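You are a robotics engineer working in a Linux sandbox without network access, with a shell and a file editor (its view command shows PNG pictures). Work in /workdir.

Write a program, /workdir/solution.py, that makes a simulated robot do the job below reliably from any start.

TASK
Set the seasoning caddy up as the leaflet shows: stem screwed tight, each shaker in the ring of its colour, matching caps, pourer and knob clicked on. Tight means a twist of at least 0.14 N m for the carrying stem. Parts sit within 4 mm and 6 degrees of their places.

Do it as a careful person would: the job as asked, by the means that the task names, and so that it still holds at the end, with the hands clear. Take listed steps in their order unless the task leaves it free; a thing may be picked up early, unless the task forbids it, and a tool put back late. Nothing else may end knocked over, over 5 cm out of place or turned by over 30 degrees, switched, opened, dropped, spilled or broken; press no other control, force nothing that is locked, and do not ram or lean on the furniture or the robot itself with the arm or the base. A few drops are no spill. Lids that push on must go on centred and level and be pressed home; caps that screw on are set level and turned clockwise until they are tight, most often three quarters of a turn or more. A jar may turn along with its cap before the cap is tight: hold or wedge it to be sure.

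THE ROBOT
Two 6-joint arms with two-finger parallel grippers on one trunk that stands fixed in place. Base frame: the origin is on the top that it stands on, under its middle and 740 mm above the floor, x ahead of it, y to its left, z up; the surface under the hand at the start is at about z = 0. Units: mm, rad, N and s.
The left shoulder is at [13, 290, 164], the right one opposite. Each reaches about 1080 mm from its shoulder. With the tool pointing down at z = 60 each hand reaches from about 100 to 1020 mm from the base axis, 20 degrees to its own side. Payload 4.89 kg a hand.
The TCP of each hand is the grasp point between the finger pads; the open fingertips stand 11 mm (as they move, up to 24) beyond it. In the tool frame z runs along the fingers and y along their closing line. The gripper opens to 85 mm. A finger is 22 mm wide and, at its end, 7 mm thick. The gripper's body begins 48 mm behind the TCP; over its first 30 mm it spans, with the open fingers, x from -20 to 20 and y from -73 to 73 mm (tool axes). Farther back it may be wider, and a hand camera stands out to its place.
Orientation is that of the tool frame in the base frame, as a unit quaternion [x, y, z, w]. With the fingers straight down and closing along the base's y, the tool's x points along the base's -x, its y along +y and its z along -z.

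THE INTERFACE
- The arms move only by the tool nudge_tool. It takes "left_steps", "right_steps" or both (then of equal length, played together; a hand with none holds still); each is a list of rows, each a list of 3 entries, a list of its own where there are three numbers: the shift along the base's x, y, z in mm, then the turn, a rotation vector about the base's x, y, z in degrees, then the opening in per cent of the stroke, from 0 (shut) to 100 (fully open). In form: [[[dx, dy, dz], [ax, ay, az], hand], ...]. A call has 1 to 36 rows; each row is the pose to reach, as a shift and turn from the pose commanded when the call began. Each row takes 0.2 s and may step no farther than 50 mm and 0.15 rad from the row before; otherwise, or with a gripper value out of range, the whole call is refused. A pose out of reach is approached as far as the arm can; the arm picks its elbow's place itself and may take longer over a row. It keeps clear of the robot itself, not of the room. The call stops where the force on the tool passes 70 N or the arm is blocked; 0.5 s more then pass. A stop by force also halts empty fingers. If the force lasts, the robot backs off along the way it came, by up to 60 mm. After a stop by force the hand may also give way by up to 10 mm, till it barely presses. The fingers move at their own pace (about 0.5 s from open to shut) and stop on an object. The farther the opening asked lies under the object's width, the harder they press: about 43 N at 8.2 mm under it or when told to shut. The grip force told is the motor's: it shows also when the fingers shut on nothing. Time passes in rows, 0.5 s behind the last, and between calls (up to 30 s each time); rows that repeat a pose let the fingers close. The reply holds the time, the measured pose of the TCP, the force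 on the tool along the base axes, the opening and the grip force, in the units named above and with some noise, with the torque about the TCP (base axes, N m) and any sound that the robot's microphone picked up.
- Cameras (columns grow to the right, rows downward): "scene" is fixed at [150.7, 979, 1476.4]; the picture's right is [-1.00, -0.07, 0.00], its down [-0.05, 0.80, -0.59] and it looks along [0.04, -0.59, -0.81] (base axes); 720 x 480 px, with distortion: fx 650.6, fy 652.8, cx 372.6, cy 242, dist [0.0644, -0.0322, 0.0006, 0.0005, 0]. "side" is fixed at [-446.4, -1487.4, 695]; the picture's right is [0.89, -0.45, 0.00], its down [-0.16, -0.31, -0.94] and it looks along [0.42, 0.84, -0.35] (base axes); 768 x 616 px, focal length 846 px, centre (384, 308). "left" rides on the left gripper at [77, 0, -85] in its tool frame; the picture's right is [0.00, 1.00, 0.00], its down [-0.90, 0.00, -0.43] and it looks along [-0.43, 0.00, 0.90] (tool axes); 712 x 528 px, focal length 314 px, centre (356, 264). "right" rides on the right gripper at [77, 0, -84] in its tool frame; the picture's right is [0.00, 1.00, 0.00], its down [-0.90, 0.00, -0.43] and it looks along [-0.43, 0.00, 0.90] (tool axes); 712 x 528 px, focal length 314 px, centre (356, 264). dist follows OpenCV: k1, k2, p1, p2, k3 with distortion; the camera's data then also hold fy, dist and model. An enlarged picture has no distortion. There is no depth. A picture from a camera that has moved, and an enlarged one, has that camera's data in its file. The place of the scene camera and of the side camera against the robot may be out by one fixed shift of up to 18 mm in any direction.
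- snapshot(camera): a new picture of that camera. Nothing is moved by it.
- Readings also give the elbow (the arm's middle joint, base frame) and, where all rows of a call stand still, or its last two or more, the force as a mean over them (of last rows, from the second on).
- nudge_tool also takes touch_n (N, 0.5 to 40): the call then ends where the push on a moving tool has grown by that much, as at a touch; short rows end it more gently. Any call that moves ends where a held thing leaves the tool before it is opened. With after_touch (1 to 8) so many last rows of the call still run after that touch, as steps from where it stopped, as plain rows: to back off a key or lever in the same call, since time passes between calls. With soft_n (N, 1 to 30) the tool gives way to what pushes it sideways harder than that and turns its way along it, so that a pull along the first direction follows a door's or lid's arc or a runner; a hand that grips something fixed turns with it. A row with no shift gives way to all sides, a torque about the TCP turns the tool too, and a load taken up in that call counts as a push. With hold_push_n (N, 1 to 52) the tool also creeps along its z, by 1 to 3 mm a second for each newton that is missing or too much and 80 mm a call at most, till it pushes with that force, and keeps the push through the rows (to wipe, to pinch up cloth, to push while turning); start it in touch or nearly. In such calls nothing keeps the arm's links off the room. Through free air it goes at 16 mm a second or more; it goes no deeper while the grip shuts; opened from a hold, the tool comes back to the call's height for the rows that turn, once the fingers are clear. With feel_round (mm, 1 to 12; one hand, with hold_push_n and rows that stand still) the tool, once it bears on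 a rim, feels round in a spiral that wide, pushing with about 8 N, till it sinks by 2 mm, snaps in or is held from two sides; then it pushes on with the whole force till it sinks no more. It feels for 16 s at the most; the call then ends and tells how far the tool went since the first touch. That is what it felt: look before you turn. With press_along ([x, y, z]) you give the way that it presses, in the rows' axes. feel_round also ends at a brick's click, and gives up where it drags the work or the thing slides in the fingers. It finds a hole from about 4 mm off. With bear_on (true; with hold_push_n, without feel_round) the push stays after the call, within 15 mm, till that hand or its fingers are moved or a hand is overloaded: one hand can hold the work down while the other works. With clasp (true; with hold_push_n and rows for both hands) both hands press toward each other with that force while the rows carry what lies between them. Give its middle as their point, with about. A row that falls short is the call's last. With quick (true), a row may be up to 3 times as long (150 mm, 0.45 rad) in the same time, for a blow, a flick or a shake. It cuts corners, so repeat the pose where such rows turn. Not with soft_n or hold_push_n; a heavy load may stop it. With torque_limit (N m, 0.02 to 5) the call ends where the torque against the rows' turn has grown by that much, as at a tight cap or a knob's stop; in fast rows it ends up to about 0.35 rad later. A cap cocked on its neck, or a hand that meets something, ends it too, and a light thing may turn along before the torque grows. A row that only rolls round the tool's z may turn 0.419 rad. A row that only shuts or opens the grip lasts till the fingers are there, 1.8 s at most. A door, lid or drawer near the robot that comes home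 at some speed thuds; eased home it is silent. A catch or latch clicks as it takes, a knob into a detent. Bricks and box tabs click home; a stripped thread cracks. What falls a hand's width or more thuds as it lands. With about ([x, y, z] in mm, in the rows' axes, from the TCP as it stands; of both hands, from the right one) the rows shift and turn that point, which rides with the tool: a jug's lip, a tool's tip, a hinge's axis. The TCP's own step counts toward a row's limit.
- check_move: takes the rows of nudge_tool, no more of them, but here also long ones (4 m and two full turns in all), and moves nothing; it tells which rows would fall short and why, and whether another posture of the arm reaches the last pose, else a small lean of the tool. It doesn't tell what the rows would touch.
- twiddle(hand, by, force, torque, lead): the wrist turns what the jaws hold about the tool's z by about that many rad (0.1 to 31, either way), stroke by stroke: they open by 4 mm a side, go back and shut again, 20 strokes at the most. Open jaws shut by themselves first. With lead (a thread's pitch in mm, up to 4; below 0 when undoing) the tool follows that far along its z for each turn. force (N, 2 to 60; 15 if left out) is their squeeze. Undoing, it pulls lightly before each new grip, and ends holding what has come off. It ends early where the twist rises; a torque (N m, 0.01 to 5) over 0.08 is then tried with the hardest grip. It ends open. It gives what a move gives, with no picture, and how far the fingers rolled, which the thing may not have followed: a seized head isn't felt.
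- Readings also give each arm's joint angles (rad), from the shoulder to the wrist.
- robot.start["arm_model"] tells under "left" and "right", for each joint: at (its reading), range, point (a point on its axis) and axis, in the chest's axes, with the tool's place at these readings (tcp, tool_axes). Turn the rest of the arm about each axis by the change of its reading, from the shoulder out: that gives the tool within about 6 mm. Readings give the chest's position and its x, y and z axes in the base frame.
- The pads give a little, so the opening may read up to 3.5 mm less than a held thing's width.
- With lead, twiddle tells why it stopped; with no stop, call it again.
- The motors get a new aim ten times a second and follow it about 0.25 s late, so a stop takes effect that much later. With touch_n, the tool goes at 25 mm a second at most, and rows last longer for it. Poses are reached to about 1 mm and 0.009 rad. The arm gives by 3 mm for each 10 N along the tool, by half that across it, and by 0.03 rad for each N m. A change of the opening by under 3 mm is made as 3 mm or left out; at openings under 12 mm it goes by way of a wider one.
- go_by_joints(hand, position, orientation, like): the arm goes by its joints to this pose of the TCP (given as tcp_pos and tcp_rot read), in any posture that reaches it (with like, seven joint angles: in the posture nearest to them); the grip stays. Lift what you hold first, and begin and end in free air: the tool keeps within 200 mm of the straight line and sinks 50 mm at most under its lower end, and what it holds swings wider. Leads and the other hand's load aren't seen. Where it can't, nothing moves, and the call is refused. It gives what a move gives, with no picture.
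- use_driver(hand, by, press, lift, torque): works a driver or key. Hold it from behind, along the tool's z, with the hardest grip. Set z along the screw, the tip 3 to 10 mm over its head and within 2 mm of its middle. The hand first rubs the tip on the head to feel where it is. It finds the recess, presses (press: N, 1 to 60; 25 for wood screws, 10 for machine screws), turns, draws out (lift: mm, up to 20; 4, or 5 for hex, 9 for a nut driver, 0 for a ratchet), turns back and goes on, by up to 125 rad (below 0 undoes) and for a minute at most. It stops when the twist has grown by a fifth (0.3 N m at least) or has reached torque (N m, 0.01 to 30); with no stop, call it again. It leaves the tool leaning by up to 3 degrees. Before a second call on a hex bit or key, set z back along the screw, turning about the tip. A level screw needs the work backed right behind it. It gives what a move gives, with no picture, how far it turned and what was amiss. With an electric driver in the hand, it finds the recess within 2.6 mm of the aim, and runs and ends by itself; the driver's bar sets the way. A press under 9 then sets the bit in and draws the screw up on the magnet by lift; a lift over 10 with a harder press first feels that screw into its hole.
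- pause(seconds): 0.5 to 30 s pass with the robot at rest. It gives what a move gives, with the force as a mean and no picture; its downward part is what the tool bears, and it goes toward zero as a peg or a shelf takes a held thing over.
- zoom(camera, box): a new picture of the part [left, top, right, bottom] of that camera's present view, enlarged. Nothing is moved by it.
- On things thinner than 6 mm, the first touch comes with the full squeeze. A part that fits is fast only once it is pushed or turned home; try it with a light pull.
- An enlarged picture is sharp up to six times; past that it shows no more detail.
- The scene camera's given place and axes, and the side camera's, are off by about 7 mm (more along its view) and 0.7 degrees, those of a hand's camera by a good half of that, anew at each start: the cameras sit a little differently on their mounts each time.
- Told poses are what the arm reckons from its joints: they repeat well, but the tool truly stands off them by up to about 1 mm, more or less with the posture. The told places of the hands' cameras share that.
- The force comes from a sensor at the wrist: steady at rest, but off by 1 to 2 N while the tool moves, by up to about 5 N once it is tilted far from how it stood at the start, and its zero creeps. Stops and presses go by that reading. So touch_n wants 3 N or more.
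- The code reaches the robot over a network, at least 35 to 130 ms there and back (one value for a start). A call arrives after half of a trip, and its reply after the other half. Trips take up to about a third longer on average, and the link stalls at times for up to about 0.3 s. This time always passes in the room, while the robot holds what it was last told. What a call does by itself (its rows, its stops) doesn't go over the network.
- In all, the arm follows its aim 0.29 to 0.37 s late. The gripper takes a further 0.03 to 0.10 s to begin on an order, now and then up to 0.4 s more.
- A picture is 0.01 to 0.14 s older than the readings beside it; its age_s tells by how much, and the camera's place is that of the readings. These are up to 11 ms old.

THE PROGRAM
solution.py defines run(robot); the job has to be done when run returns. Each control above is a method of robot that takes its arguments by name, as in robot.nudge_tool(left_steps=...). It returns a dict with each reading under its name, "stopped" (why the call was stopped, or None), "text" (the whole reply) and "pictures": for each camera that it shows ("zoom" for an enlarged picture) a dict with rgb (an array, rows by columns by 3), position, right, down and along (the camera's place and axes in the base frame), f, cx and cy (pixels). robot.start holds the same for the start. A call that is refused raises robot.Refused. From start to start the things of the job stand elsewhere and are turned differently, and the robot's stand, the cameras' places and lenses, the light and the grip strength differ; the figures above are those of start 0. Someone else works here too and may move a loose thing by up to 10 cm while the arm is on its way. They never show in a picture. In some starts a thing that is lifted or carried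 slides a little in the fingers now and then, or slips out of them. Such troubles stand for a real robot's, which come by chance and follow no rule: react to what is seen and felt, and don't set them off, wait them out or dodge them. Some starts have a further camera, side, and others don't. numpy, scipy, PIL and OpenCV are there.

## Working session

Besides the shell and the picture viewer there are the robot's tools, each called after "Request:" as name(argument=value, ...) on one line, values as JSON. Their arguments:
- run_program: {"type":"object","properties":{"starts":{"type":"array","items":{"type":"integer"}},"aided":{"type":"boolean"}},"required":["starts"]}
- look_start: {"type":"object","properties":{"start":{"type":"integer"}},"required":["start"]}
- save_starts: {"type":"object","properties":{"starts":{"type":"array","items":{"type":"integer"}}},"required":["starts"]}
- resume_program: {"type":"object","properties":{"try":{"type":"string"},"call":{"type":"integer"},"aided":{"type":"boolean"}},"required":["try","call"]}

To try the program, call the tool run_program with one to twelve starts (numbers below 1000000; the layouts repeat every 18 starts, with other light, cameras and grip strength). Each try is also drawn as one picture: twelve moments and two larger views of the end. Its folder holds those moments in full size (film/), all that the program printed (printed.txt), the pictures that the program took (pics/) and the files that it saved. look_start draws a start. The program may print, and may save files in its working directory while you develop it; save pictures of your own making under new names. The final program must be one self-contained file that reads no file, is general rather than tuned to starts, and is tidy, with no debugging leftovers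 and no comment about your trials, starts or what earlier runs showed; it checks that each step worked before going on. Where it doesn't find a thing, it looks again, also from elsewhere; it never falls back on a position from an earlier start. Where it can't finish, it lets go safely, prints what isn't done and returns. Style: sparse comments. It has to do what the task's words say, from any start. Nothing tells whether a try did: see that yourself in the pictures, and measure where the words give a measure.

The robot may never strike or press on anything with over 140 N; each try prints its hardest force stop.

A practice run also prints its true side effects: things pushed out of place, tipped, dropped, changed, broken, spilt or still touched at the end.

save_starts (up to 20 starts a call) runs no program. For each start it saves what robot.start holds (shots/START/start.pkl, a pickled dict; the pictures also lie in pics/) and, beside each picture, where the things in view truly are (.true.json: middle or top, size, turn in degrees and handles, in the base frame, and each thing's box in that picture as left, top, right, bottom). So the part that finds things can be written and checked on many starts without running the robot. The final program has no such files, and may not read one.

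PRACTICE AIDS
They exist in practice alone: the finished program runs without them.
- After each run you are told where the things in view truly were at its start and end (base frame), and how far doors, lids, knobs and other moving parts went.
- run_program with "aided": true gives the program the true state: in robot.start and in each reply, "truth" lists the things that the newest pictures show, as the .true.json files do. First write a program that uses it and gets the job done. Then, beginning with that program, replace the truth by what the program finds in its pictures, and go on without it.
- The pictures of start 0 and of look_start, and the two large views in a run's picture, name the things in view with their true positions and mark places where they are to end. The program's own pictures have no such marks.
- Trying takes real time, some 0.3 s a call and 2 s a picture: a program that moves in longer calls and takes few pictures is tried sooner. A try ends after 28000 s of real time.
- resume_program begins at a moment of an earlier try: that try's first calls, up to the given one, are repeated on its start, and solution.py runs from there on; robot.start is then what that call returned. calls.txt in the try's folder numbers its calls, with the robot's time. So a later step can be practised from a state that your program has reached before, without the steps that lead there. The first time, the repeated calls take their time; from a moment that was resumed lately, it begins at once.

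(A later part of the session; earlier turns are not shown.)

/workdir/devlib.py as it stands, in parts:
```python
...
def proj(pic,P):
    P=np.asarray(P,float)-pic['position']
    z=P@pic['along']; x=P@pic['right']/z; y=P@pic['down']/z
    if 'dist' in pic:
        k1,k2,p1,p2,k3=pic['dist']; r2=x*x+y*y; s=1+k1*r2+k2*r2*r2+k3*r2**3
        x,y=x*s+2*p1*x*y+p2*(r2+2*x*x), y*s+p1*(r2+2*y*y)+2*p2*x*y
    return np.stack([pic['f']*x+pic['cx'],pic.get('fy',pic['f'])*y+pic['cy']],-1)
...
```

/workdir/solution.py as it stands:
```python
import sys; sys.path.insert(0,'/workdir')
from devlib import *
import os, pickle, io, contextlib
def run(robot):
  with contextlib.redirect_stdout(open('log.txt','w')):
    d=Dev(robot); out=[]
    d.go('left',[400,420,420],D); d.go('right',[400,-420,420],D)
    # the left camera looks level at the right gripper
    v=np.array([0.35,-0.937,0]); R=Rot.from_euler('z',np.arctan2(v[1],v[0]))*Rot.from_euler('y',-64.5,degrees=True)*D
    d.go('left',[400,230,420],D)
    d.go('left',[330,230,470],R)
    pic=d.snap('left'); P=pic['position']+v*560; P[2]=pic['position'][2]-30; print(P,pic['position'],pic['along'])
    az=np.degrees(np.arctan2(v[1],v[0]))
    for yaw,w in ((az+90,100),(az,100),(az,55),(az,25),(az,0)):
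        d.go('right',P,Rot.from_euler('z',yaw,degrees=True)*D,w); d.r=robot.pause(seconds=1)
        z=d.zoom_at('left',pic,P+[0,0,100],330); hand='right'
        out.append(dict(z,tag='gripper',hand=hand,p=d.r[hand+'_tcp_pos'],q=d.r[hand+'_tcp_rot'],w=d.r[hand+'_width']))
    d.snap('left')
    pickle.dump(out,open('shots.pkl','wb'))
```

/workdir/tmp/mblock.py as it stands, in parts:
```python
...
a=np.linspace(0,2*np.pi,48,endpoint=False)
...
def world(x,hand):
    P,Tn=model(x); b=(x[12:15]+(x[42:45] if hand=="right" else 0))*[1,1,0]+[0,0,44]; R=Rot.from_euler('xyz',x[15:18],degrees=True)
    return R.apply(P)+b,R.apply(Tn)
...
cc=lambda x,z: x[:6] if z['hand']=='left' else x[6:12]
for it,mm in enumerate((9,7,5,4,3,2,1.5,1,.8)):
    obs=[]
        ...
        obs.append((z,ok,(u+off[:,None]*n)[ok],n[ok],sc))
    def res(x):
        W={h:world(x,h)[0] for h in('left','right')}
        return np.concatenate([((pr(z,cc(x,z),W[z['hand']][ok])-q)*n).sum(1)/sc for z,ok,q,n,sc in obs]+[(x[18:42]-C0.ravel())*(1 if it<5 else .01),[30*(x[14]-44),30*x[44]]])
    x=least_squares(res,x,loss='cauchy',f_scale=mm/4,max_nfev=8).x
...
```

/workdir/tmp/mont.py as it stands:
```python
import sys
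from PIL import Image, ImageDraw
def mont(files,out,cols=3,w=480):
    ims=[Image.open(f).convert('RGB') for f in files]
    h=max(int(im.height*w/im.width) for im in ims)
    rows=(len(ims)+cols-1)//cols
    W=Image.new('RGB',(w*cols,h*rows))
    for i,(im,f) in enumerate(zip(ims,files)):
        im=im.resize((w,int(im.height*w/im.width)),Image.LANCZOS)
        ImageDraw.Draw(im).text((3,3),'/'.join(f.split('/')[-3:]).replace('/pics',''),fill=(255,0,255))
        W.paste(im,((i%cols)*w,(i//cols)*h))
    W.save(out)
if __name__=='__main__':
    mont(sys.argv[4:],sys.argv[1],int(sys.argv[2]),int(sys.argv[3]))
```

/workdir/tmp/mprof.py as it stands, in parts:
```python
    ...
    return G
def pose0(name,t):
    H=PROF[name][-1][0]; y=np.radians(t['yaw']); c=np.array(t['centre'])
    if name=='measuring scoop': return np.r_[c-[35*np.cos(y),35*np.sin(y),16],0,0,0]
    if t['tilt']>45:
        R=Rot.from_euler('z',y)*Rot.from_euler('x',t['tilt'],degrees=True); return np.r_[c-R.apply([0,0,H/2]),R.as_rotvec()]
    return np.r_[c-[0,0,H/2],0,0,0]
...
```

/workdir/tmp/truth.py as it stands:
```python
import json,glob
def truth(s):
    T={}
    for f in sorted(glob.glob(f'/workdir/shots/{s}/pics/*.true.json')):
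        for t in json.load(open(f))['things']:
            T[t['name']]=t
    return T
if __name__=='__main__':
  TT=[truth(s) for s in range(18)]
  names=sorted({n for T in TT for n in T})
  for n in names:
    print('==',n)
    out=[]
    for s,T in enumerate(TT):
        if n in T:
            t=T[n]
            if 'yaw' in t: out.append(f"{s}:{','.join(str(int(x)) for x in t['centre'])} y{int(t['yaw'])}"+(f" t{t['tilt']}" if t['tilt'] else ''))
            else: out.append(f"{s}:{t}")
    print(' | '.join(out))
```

View /workdir/tmp/a.png

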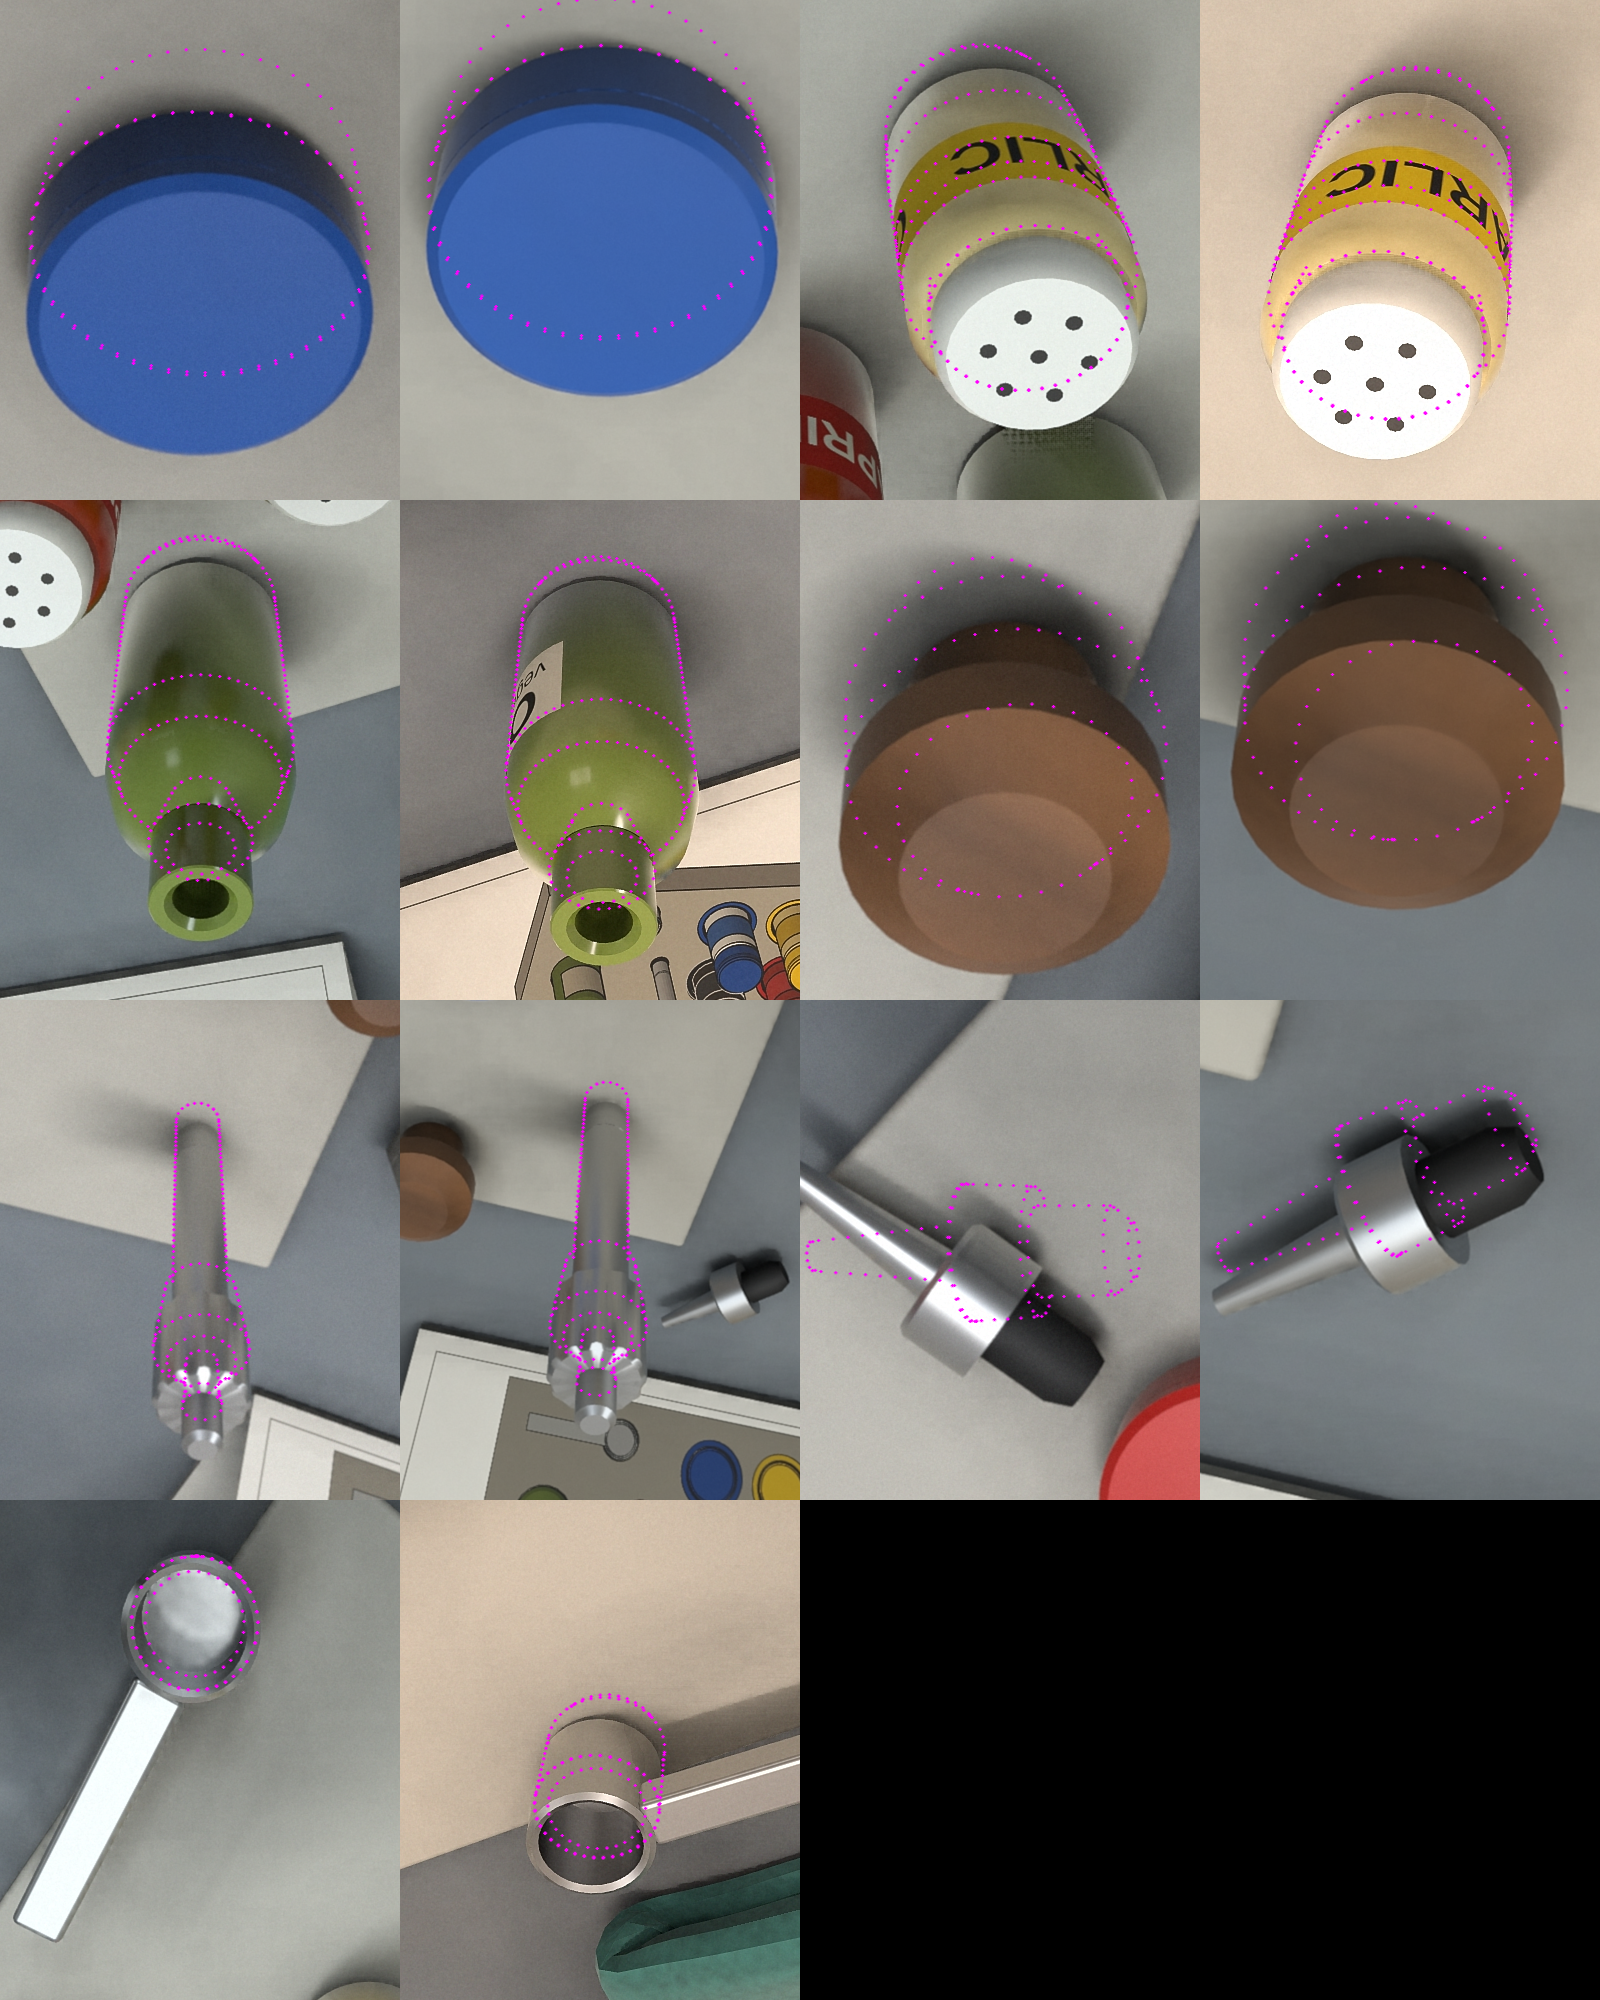

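```bash
cd /workdir; sed -i 's#+\[0,0,44\];#+[0,0,30];#' tmp/mblock.py; sed -i 's#(9,7,5,4,3,2,1.5,1,.8)#(9,7,5,4,3,2,1.5,1,.8,.8)#; s#(1 if it<5 else .01)#(1 if it<0 else .01)#; s#^    def res(x):#    if it<7: x[18:42]=C0.ravel()\n    def res(x):\n        if it<7: x=x.copy(); x[18:42]=C0.ravel()#' tmp/mblock.py; python3 tmp/mblock.py 17 | sed -n 2,3p;  python3 tmp/mblock.py 5| sed -n 2,3p; sed -i 's#R=Rot.from_euler(.z.,y)\*Rot.from_euler(.x.,t\[.tilt.\],degrees=True);#R=Rot.from_euler("z",np.radians(20.5 if t["yaw"]==50 else 62)+FL[t["yaw"]])*Rot.from_euler("x",t["tilt"],degrees=True);#; s#^def pose0#FL={50:np.radians(29.5),51:np.radians(-11+YY)}\ndef pose0#; s#^PROF=#YY=-31\nPROF=#' tmp/mprof.py; python3 tmp/mprof.py 'blue cap' 'garlic shaker' 'oil cruet' 'wooden knob' 'carrying stem' 'oil pourer' 'measuring scoop'; python3 -c "
from PIL import Image
im=Image.open('/workdir/tmp/a.png'); im.resize((1120,1400),Image.LANCZOS).save('/workdir/tmp/a.png')"
```

```text
cal [-1.41  1.03 -7.65 -3.96  5.82 -4.97] [-3.48 -2.51 -3.13  4.39  1.8  -3.47] pose [318.54   4.89  44.     0.13  -0.11 -92.2 ] [318.0, 5.0, 22.0] -92.0 right off [0.85 0.03 0.  ]
red [ 650.84 1123.82  121.44]; black [-284.49  361.34    4.68]; yellow [  30.43 -357.08   77.12]; blue [ 365.06 -156.05 -586.33]; cruet [175.82 -73.94 276.46]; cup [-48.56 235.15 165.9 ]; foot [363.59 249.04 141.84]; washer [ 49.09 315.05 210.66]; 
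cal [-4.3  -2.8  -3.09 -1.07  3.82 -3.37] [ 5.57  1.38 -0.7  -8.49 -2.16 -5.01] pose [265.98 -24.53  44.    -0.06  -0.13 -89.2 ] [266.0, -24.0, 22.0] -89.0 right off [ 1.   -0.64  0.  ]
red [-141.39   48.27  169.67]; black [-271.53   42.35  593.33]; yellow [-269.15 -763.17  158.14]; blue [ 10.31 -74.3  924.43]; cruet [ 296.82 1196.71  -34.24]; cup [ 871.96 -786.49  166.35]; foot [  19.53 -160.54   43.46]; washer [ 74.54  36.26 -31.71]; 
blue cap [[1.2, 22.1], [16.0, 22.2], [16.0, 22.2]]
    [ 2.  -0.3 -1.5 -0.8 -0.3  1.3  0.9 -1.2 -1.4 -0.  -0.3 -8.6]
garlic shaker [[0.0, 20.0], [3.4, 22.0], [28.3, 22.1], [50.4, 22.2], [59.3, 22.1], [60.6, 18.1], [63.5, 18.0], [71.2, 18.0], [74.0, 16.2]]
    [-0.  -0.8  0.  -0.1 -0.1 -1.4  0.2 -0.9 -0.1  0.  -0.  -1. ]
oil cruet [[0.3, 23.4], [3.1, 25.0], [68.2, 25.0], [82.0, 21.5], [91.0, 12.0], [109.6, 11.9], [110.0, 8.3]]
    [ 0.7 -0.4  0.7  0.  -0.1 -3.1  0.1 -0.6  0.3  0.1 -0.   0.3]
wooden knob [[0.3, 12.0], [12.0, 12.0], [12.0, 13.0], [18.9, 18.9], [27.9, 19.0], [34.0, 12.0]]
    [ 1.7 -0.3 -0.   0.3  0.  -0.   0.2 -1.   0.2 -0.1  0.1  1.1]
carrying stem [[-0.0, 7.9], [88.0, 8.0], [86.5, 12.5], [110.9, 12.3], [112.0, 11.1], [112.0, 5.0], [122.3, 4.9], [124.0, 3.5]]
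    [ 1.2 -0.6  0.1 -0.  -0.1 -1.4  0.5 -1.   0.2  0.   0.1 -0.5]
oil pourer [[-0.1, 4.4], [3.9, 6.3], [17.1, 6.2], [15.8, 10.4], [27.0, 10.5], [28.0, 9.4], [28.0, 4.6], [54.0, 2.0]]
    [ 5.9  0.4 -0.6  0.9 -8.3 -5.8  0.3 -1.4  0.8  0.7  0.8  0.2]
measuring scoop [[0.2, 14.5], [2.4, 16.0], [32.2, 16.0], [32.2, 16.0], [32.0, 13.0]]
    [ 1.5 -1.6  0.1 -1.5 -2.   0.9  0.3 -0.6 -0.4  0.2 -0.1 -1.4]
```

View /workdir/tmp/a.png

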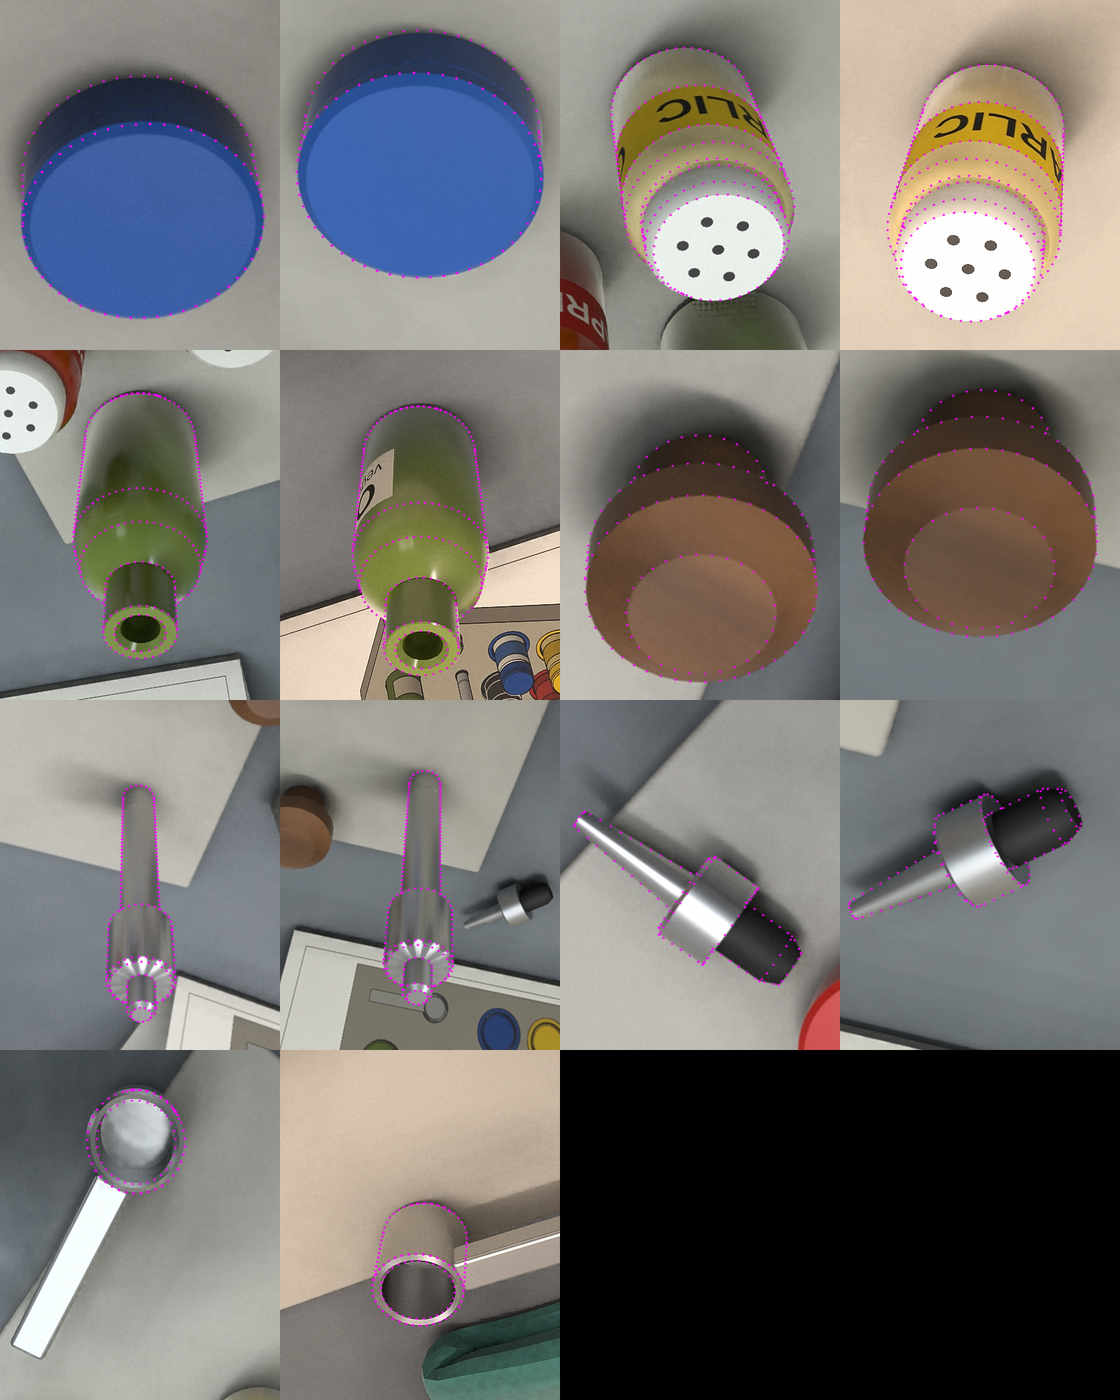

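```bash
cd /workdir
cat > src/a_head.py <<'E'
"""Sets the seasoning caddy up in the leaflet's order: stem, knob, shakers, caps, cruet, pourer, scoop.

Parts are found by fitting their outlines to hand-camera pictures. A part that lies on its side
is passed to the other hand, which takes it by its top. Units: mm, rad, N.
"""
import itertools
from collections import namedtuple
from functools import cached_property

import cv2
import numpy as np
from scipy.optimize import least_squares
from scipy.spatial import cKDTree
from scipy.spatial.distance import cdist
from scipy.spatial.transform import Rotation

HANDS = ("left", "right")
OTHER = {"left": "right", "right": "left"}
X, Y, Z = np.eye(3)
DOWN = np.diag([-1.0, 1.0, -1.0])
DEG = np.pi / 180


class Trouble(Exception):
    """A step did not work and has to be tried again."""


class Pose(namedtuple("Pose", "p R")):
    def __matmul__(self, other):
        return Pose(self.R @ other.p + self.p, self.R @ other.R)

    def inv(self):
        return Pose(-self.R.T @ self.p, self.R.T)

    def apply(self, points):
        return np.asarray(points, float) @ self.R.T + self.p

    def shifted(self, by):
        return Pose(self.p + by, self.R)

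    @property
    def axis(self):
        return self.R[:, 2]


def turn(vector):
    return cv2.Rodrigues(np.asarray(vector, float))[0]


def turn_vector(R):
    return Rotation.from_matrix(R).as_rotvec()


def at(point=(0, 0, 0), yaw=0.0):
    return Pose(np.array(point, float), turn(Z * yaw))


def unit(v):
    return v / np.maximum(np.linalg.norm(v, axis=-1, keepdims=True), 1e-9)


def angle(a, b):
    return np.arctan2(np.linalg.norm(np.cross(a, b)), a @ b)


def swing(a, b):
    """The shortest turn that takes direction a to direction b."""
    return turn(unit(np.cross(a, b)) * angle(a, b))


def row_of(a, b, step):
    a, b = np.array(a, float), np.array(b, float)
    return np.linspace(a, b, int(np.ceil(np.linalg.norm(b - a) / step)) + 1)


def grid(*spans, step):
    lines = [np.linspace(lo, hi, int(np.ceil((hi - lo) / step)) + 1) for lo, hi in spans]
    return np.stack(np.meshgrid(*lines, indexing="ij"), -1).reshape(-1, len(spans))


E
cat > src/d_arm.py <<'E'
# ---------------------------------------------------------------- the robot's shape

STROKE = 85.0
UPPER_ARM, FOREARM, WRIST, TOOL, SIDESTEP = 425.0, 392.0, 100.0, 242.0, 134.0
CAMERA_AT = np.array([77.0, 0.0, -85.0])
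CAMERA_AXES = np.array([[0, 1, 0], [-0.902, 0, -0.431], [-0.431, 0, 0.902]]).T


def tip(opening):
    """How far the fingertips stand beyond the TCP; they swing on links."""
    return np.sqrt(57.0 ** 2 - (opening / 2 - 5) ** 2) - 32.3


def balls(points, radius):
    points = np.atleast_2d(np.array(points, float))
    return np.c_[points, np.full(len(points), radius)]


def gripper_balls(opening):
    """The gripper in the tool frame, as rows of centre and radius."""
    y, z = opening / 2, tip(opening)
    knuckle = np.array([0, y + 7.7, z - 45.6])
    joint = np.array([0, 56 + 7 * min(1, opening / 45), -64 - 0.28 * opening])
    finger = [balls(grid((-7.5, 7.5), (y + 3.5, y + 3.5), (z - 34, z - 3.5), step=5.1), 3.7),
              balls(grid((-4, 4), (y + 10, y + 10), (z - 40, z - 10), step=8), 4.2)]
    for x in (-8, 8):
        outer = knuckle + [x, 17.5, -6]
        finger += [balls(row_of(outer, joint + x * X, 10), 7.5), balls(knuckle + [x, 8, -2], 7.5),
                   balls(row_of(knuckle + x * X, [1.6 * x, 12.7, -78], 12), 7.5)]
    finger = np.vstack(finger + [balls([0, 45, -80], 14)])
    body = [balls(grid((0, 0), (-12, 12), (-64, -64), step=12), 17),
            balls(grid((0, 0), (-24, 24), (-84, -84), step=24), 21),
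            balls(grid((-18, 18), (-18, 18), (-113, -113), step=18), 16),
            balls([[0, 0, -132], [0, 0, -155]], 41), balls([[81, 0, -99]], 22), balls([[53, 0, -116]], 13),
            balls([[-42, 0, -92], [-42, 0, -112]], 19)]
    return np.vstack([finger, finger * [1, -1, 1, 1]] + body)


def moved(pose, some):
    return np.c_[pose.apply(some[:, :3]), some[:, 3]]


def gap(a, b):
    return (cdist(a[:, :3], b[:, :3]) - a[:, 3:] - b[:, 3]).min()


MAST = np.vstack([balls(grid((-20, 20), (-20, 20), (20, 20), step=20), 30),
                  balls(grid((-130, 20), (-10, 10), (75, 75), step=20), 25),
                  balls(row_of((-10, 0, 100), (-300, 0, 900), 30), 30)])


class Arm:
    """Kinematics of one arm in its elbow-up posture; the left arm mirrors the right one."""

    def __init__(self, start, hand):
        model = start["arm_model"][hand]
        self.mirror = np.array([1.0, -1.0 if hand == "left" else 1.0, 1.0])
        self.origin = np.array(start["chest position"]) + model["point"][0]
        self.limits = np.delete(np.array(model["range"]), 2, 0) + [0.04, -0.04]
        self.limits[4] = 0.3, np.pi - 0.3
        foot = self.origin * [1, 1, 0]
        self.column = np.vstack([balls(foot, 78), balls(row_of(foot + 45 * Z, foot + 185 * Z, 28), 63)])

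    def frames(self, q):
        heading = turn(Z * q[0])
        ahead, side = heading[:, 0], heading[:, 1]
        elbow = UPPER_ARM * (np.sin(q[1]) * ahead + np.cos(q[1]) * Z)
        wrist = elbow + FOREARM * (np.sin(q[1] + q[2]) * ahead + np.cos(q[1] + q[2]) * Z)
        pitched = heading @ turn(Y * (q[1] + q[2] - q[3]))
        R = pitched @ turn(X * (np.pi / 2 - q[4])) @ DOWN @ turn(Z * q[5])
        return side, elbow, wrist, pitched[:, 0], R

    def pose(self, q):
        side, _, wrist, link, R = self.frames(q)
        p = wrist + SIDESTEP * side + WRIST * link + TOOL * R[:, 2]
        return Pose(self.origin + p * self.mirror, R * np.outer(self.mirror, self.mirror))

    def joints(self, pose, strict=True):
        """Joint angles for a tool pose, or None where it is out of reach."""
        R = pose.R * np.outer(self.mirror, self.mirror)
        w = (pose.p - self.origin) * self.mirror - TOOL * R[:, 2]
        out = np.hypot(w[0], w[1])
        if out < SIDESTEP + (12 if strict else 0):
            return None
        pan = np.arctan2(w[1], w[0]) - np.arcsin(SIDESTEP / out)
        R = turn(-Z * pan) @ R
        lean, pitch = np.arcsin(np.clip(-R[1, 2], -1, 1)), np.arctan2(-R[0, 2], -R[2, 2])
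        spin = (turn(Y * pitch) @ turn(-X * lean) @ DOWN).T @ R
        x, z = np.sqrt(out ** 2 - SIDESTEP ** 2) - WRIST * np.cos(pitch), w[2] + WRIST * np.sin(pitch)
        bend = (x * x + z * z - UPPER_ARM ** 2 - FOREARM ** 2) / (2 * UPPER_ARM * FOREARM)
        if strict and abs(bend) > 0.96:
            return None
        bend = np.arccos(np.clip(bend, -1, 1))
        lift = np.arctan2(x, z) - np.arctan2(FOREARM * np.sin(bend), UPPER_ARM + FOREARM * np.cos(bend))
        q = np.array([pan, lift, bend, lift + bend - pitch, lean + np.pi / 2, np.arctan2(spin[1, 0], spin[0, 0])])
        inside = np.all((q >= self.limits[:, 0]) & (q <= self.limits[:, 1]))
        return q if inside or not strict else None

    def links(self, q):
        """Balls round the upper arm, the forearm and the wrist."""
        side, elbow, wrist, link, R = self.frames(q)
        centre = wrist + SIDESTEP * side + WRIST * link

        def chain(a, b, count, radius):
            return balls(self.origin + np.linspace(a, b, count) * self.mirror, radius)

        upper = [chain(60 * side, 150 * side, 4, 63), chain(138 * side, 138 * side + 0.2 * elbow, 3, 63),
                 chain(138 * side + 0.28 * elbow, 138 * side + 0.8 * elbow, 8, 48),
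                 chain(elbow, elbow + 150 * side, 5, 64)]
        fore = [chain(elbow + 7 * side, wrist + 7 * side, 13, 44)]
        hand = [chain(wrist - 12 * side, wrist + SIDESTEP * side, 6, 43),
                chain(centre - 122 * link, centre, 5, 43),
                chain(centre - 22 * R[:, 2], centre + 62 * R[:, 2], 4, 42)]
        return np.vstack(upper), np.vstack(fore), np.vstack(hand)


E
cat > tmp/chk_arm.py <<'E'
import pickle,sys
exec(open('/workdir/src/a_head.py').read()+open('/workdir/src/d_arm.py').read())
sys.path.insert(0,'/workdir')
from devlib import proj
np.set_printoptions(precision=3,suppress=True)
st=pickle.load(open('shots/17/start.pkl','rb')); A={h:Arm(st,h) for h in HANDS}
E=[];Q=[]
for z in pickle.load(open('runs/004_start17/shots.pkl','rb')):
    if 'j' in z:
        q=np.delete(z['j'],2); P=Pose(np.array(z['p']),Rotation.from_quat(z['q']).as_matrix())
        E.append(A[z['hand']].pose(q).p-P.p); Q.append(A[z['hand']].joints(P,False)-q)
print(np.abs(E).max(0),np.abs(Q).max(0), len(gripper_balls(40)))
print({tuple(pickle.load(open(f'shots/{s}/start.pkl','rb'))['arm_model']['left']['point'][0]) for s in range(18)})
ims=[]
for s,c in ((9,'scene'),(0,'side'),(2,'scene'),(15,'scene')):
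    st=pickle.load(open(f'shots/{s}/start.pkl','rb')); pic=st['pictures'][c]; im=pic['rgb'].copy()
    B=[MAST]
    for h in HANDS:
        q=np.delete(st[h+'_joint angles'],2); B+=[A[h].column,*A[h].links(q),moved(A[h].pose(q),gripper_balls(85))]
    m=np.zeros(im.shape[:2],np.uint8)
    for k,b in enumerate(B):
      m[:]=0
      for x in b:
        u=proj(pic,x[:3]); d=(x[:3]-pic['position'])@pic['along']
        if d>50 and abs(u).max()<1500: cv2.circle(m,(int(u[0]),int(u[1])),int(x[3]*pic['f']/d+.5),1,-1)
      cv2.drawContours(im,cv2.findContours(m,cv2.RETR_EXTERNAL,cv2.CHAIN_APPROX_NONE)[0],-1,(255,0,0) if k==0 else (0,200,0),1)
    ims.append(im[:480,:720])
cv2.imwrite('tmp/a.png',np.vstack([np.hstack(ims[:2]),np.hstack(ims[2:])])[...,::-1])
E
python3 tmp/chk_arm.py
```

```text
[0.822 0.734 0.924] [0.004 0.002 0.002 0.002 0.002 0.003] 151
{(60.0, 420.0, 0.0)}
```

View /workdir/tmp/a.png

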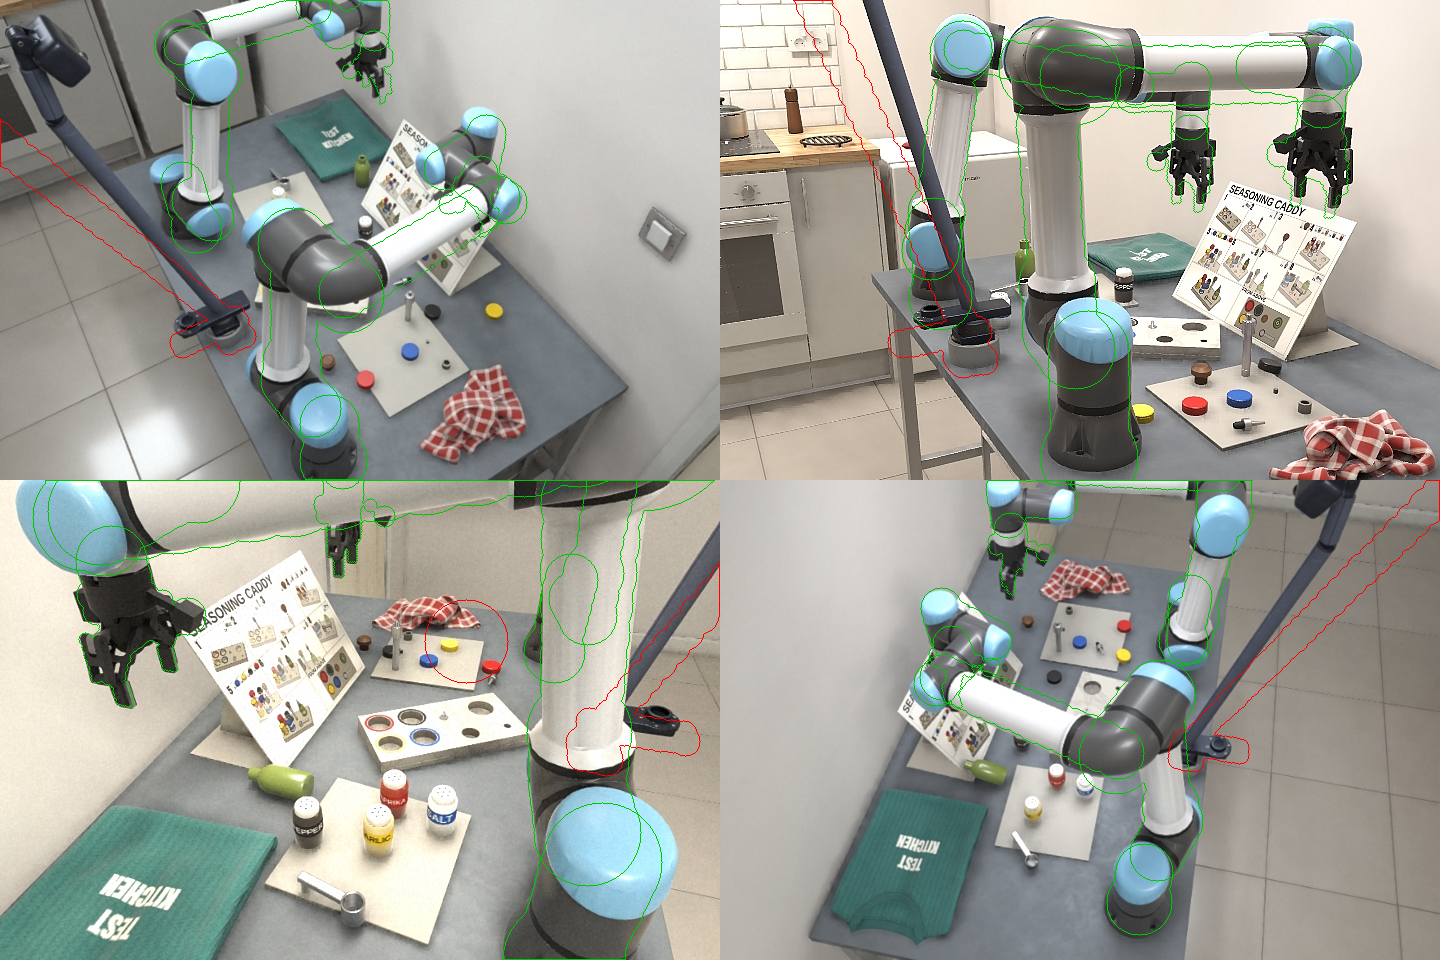

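```bash
cd /workdir; cat > tmp/tri.py <<'E'
import pickle,numpy as np,json
def ray(p,u):
    d=p['along']+np.array(p['right'])*(u[0]-p['cx'])/p['f']+np.array(p['down'])*(u[1]-p['cy'])/p['f']; return np.array(p['position']),d/np.linalg.norm(d)
P=lambda s,c:pickle.load(open(f'shots/{s}/start.pkl','rb'))['pictures'][c]
def tri(L):
    A=0;b=0
    for o,d in L: M=np.eye(3)-np.outer(d,d); A=A+M; b=b+M@o
    return np.linalg.solve(A,b).round()
a,b,c,e,f=P(9,'scene'),P(0,'side'),P(15,'scene'),P(10,'scene'),P(14,'scene')
print('bottom',tri([ray(a,(213,312)),ray(b,(252,312)),ray(c,(476,265))]))
print('knee',tri([ray(a,(53,125)),ray(c,(608,63)),ray(e,(152,130)),ray(f,(103,152))]))
print('head',tri([ray(a,(55,55)),ray(e,(170,75)),ray(f,(115,88))]))
print('plate back',tri([ray(a,(178,328)),ray(b,(195,316)),ray(c,(511,268))]))
print('plate front',tri([ray(a,(246,301)),ray(b,(290,308)),ray(e,(308,289))]))
print('foot',tri([ray(a,(227,336)),ray(b,(254,358)),ray(e,(288,325))]))
# leaflet
z=json.load(open('runs/002_start0/pics/005_right.json')); z['along']=np.array(z['along'])
for u in ((147,85),(537,82)):
    pass
def at_z(p,u,h): o,d=ray(p,u); return (o+d*(h-o[2])/d[2]).round()
s=P(0,'side')
print([at_z(s,u,h) for u,h in (((567,358),2),((639,216),263),((510,182),263),((657,343),0),((570,357),0))])
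s=P(2,'scene')
print([at_z(s,u,h) for u,h in (((277,288),2),((303,71),263),((190,272),0),((222,246),0))])
s=P(13,'scene')
print([at_z(s,u,h) for u,h in (((280,235),2),((395,127),2),((181,66),263),((192,203),0),((274,232),0))])
E
python3 tmp/tri.py
```

```text
bottom [-11.  22. 109.]
knee [-167.   22.  778.]
head [-140.  -45.  921.]
plate back [-108.   21.  117.]
plate front [ 64. -20. 125.]
foot [-11. -24.  35.]
[array([ 587., -246.,    2.]), array([ 787., -195.,  263.]), array([741., 204., 263.]), array([ 810., -264.,   -0.]), array([ 599., -241.,    0.])]
[array([551., 183.,   2.]), array([ 647., -239.,  263.]), array([732., 182.,   0.]), array([715.,  90.,   0.])]
[array([513., 125.,   2.]), array([ 488., -255.,    2.]), array([665., 112., 263.]), array([697., 124.,   0.]), array([528., 121.,   0.])]
```

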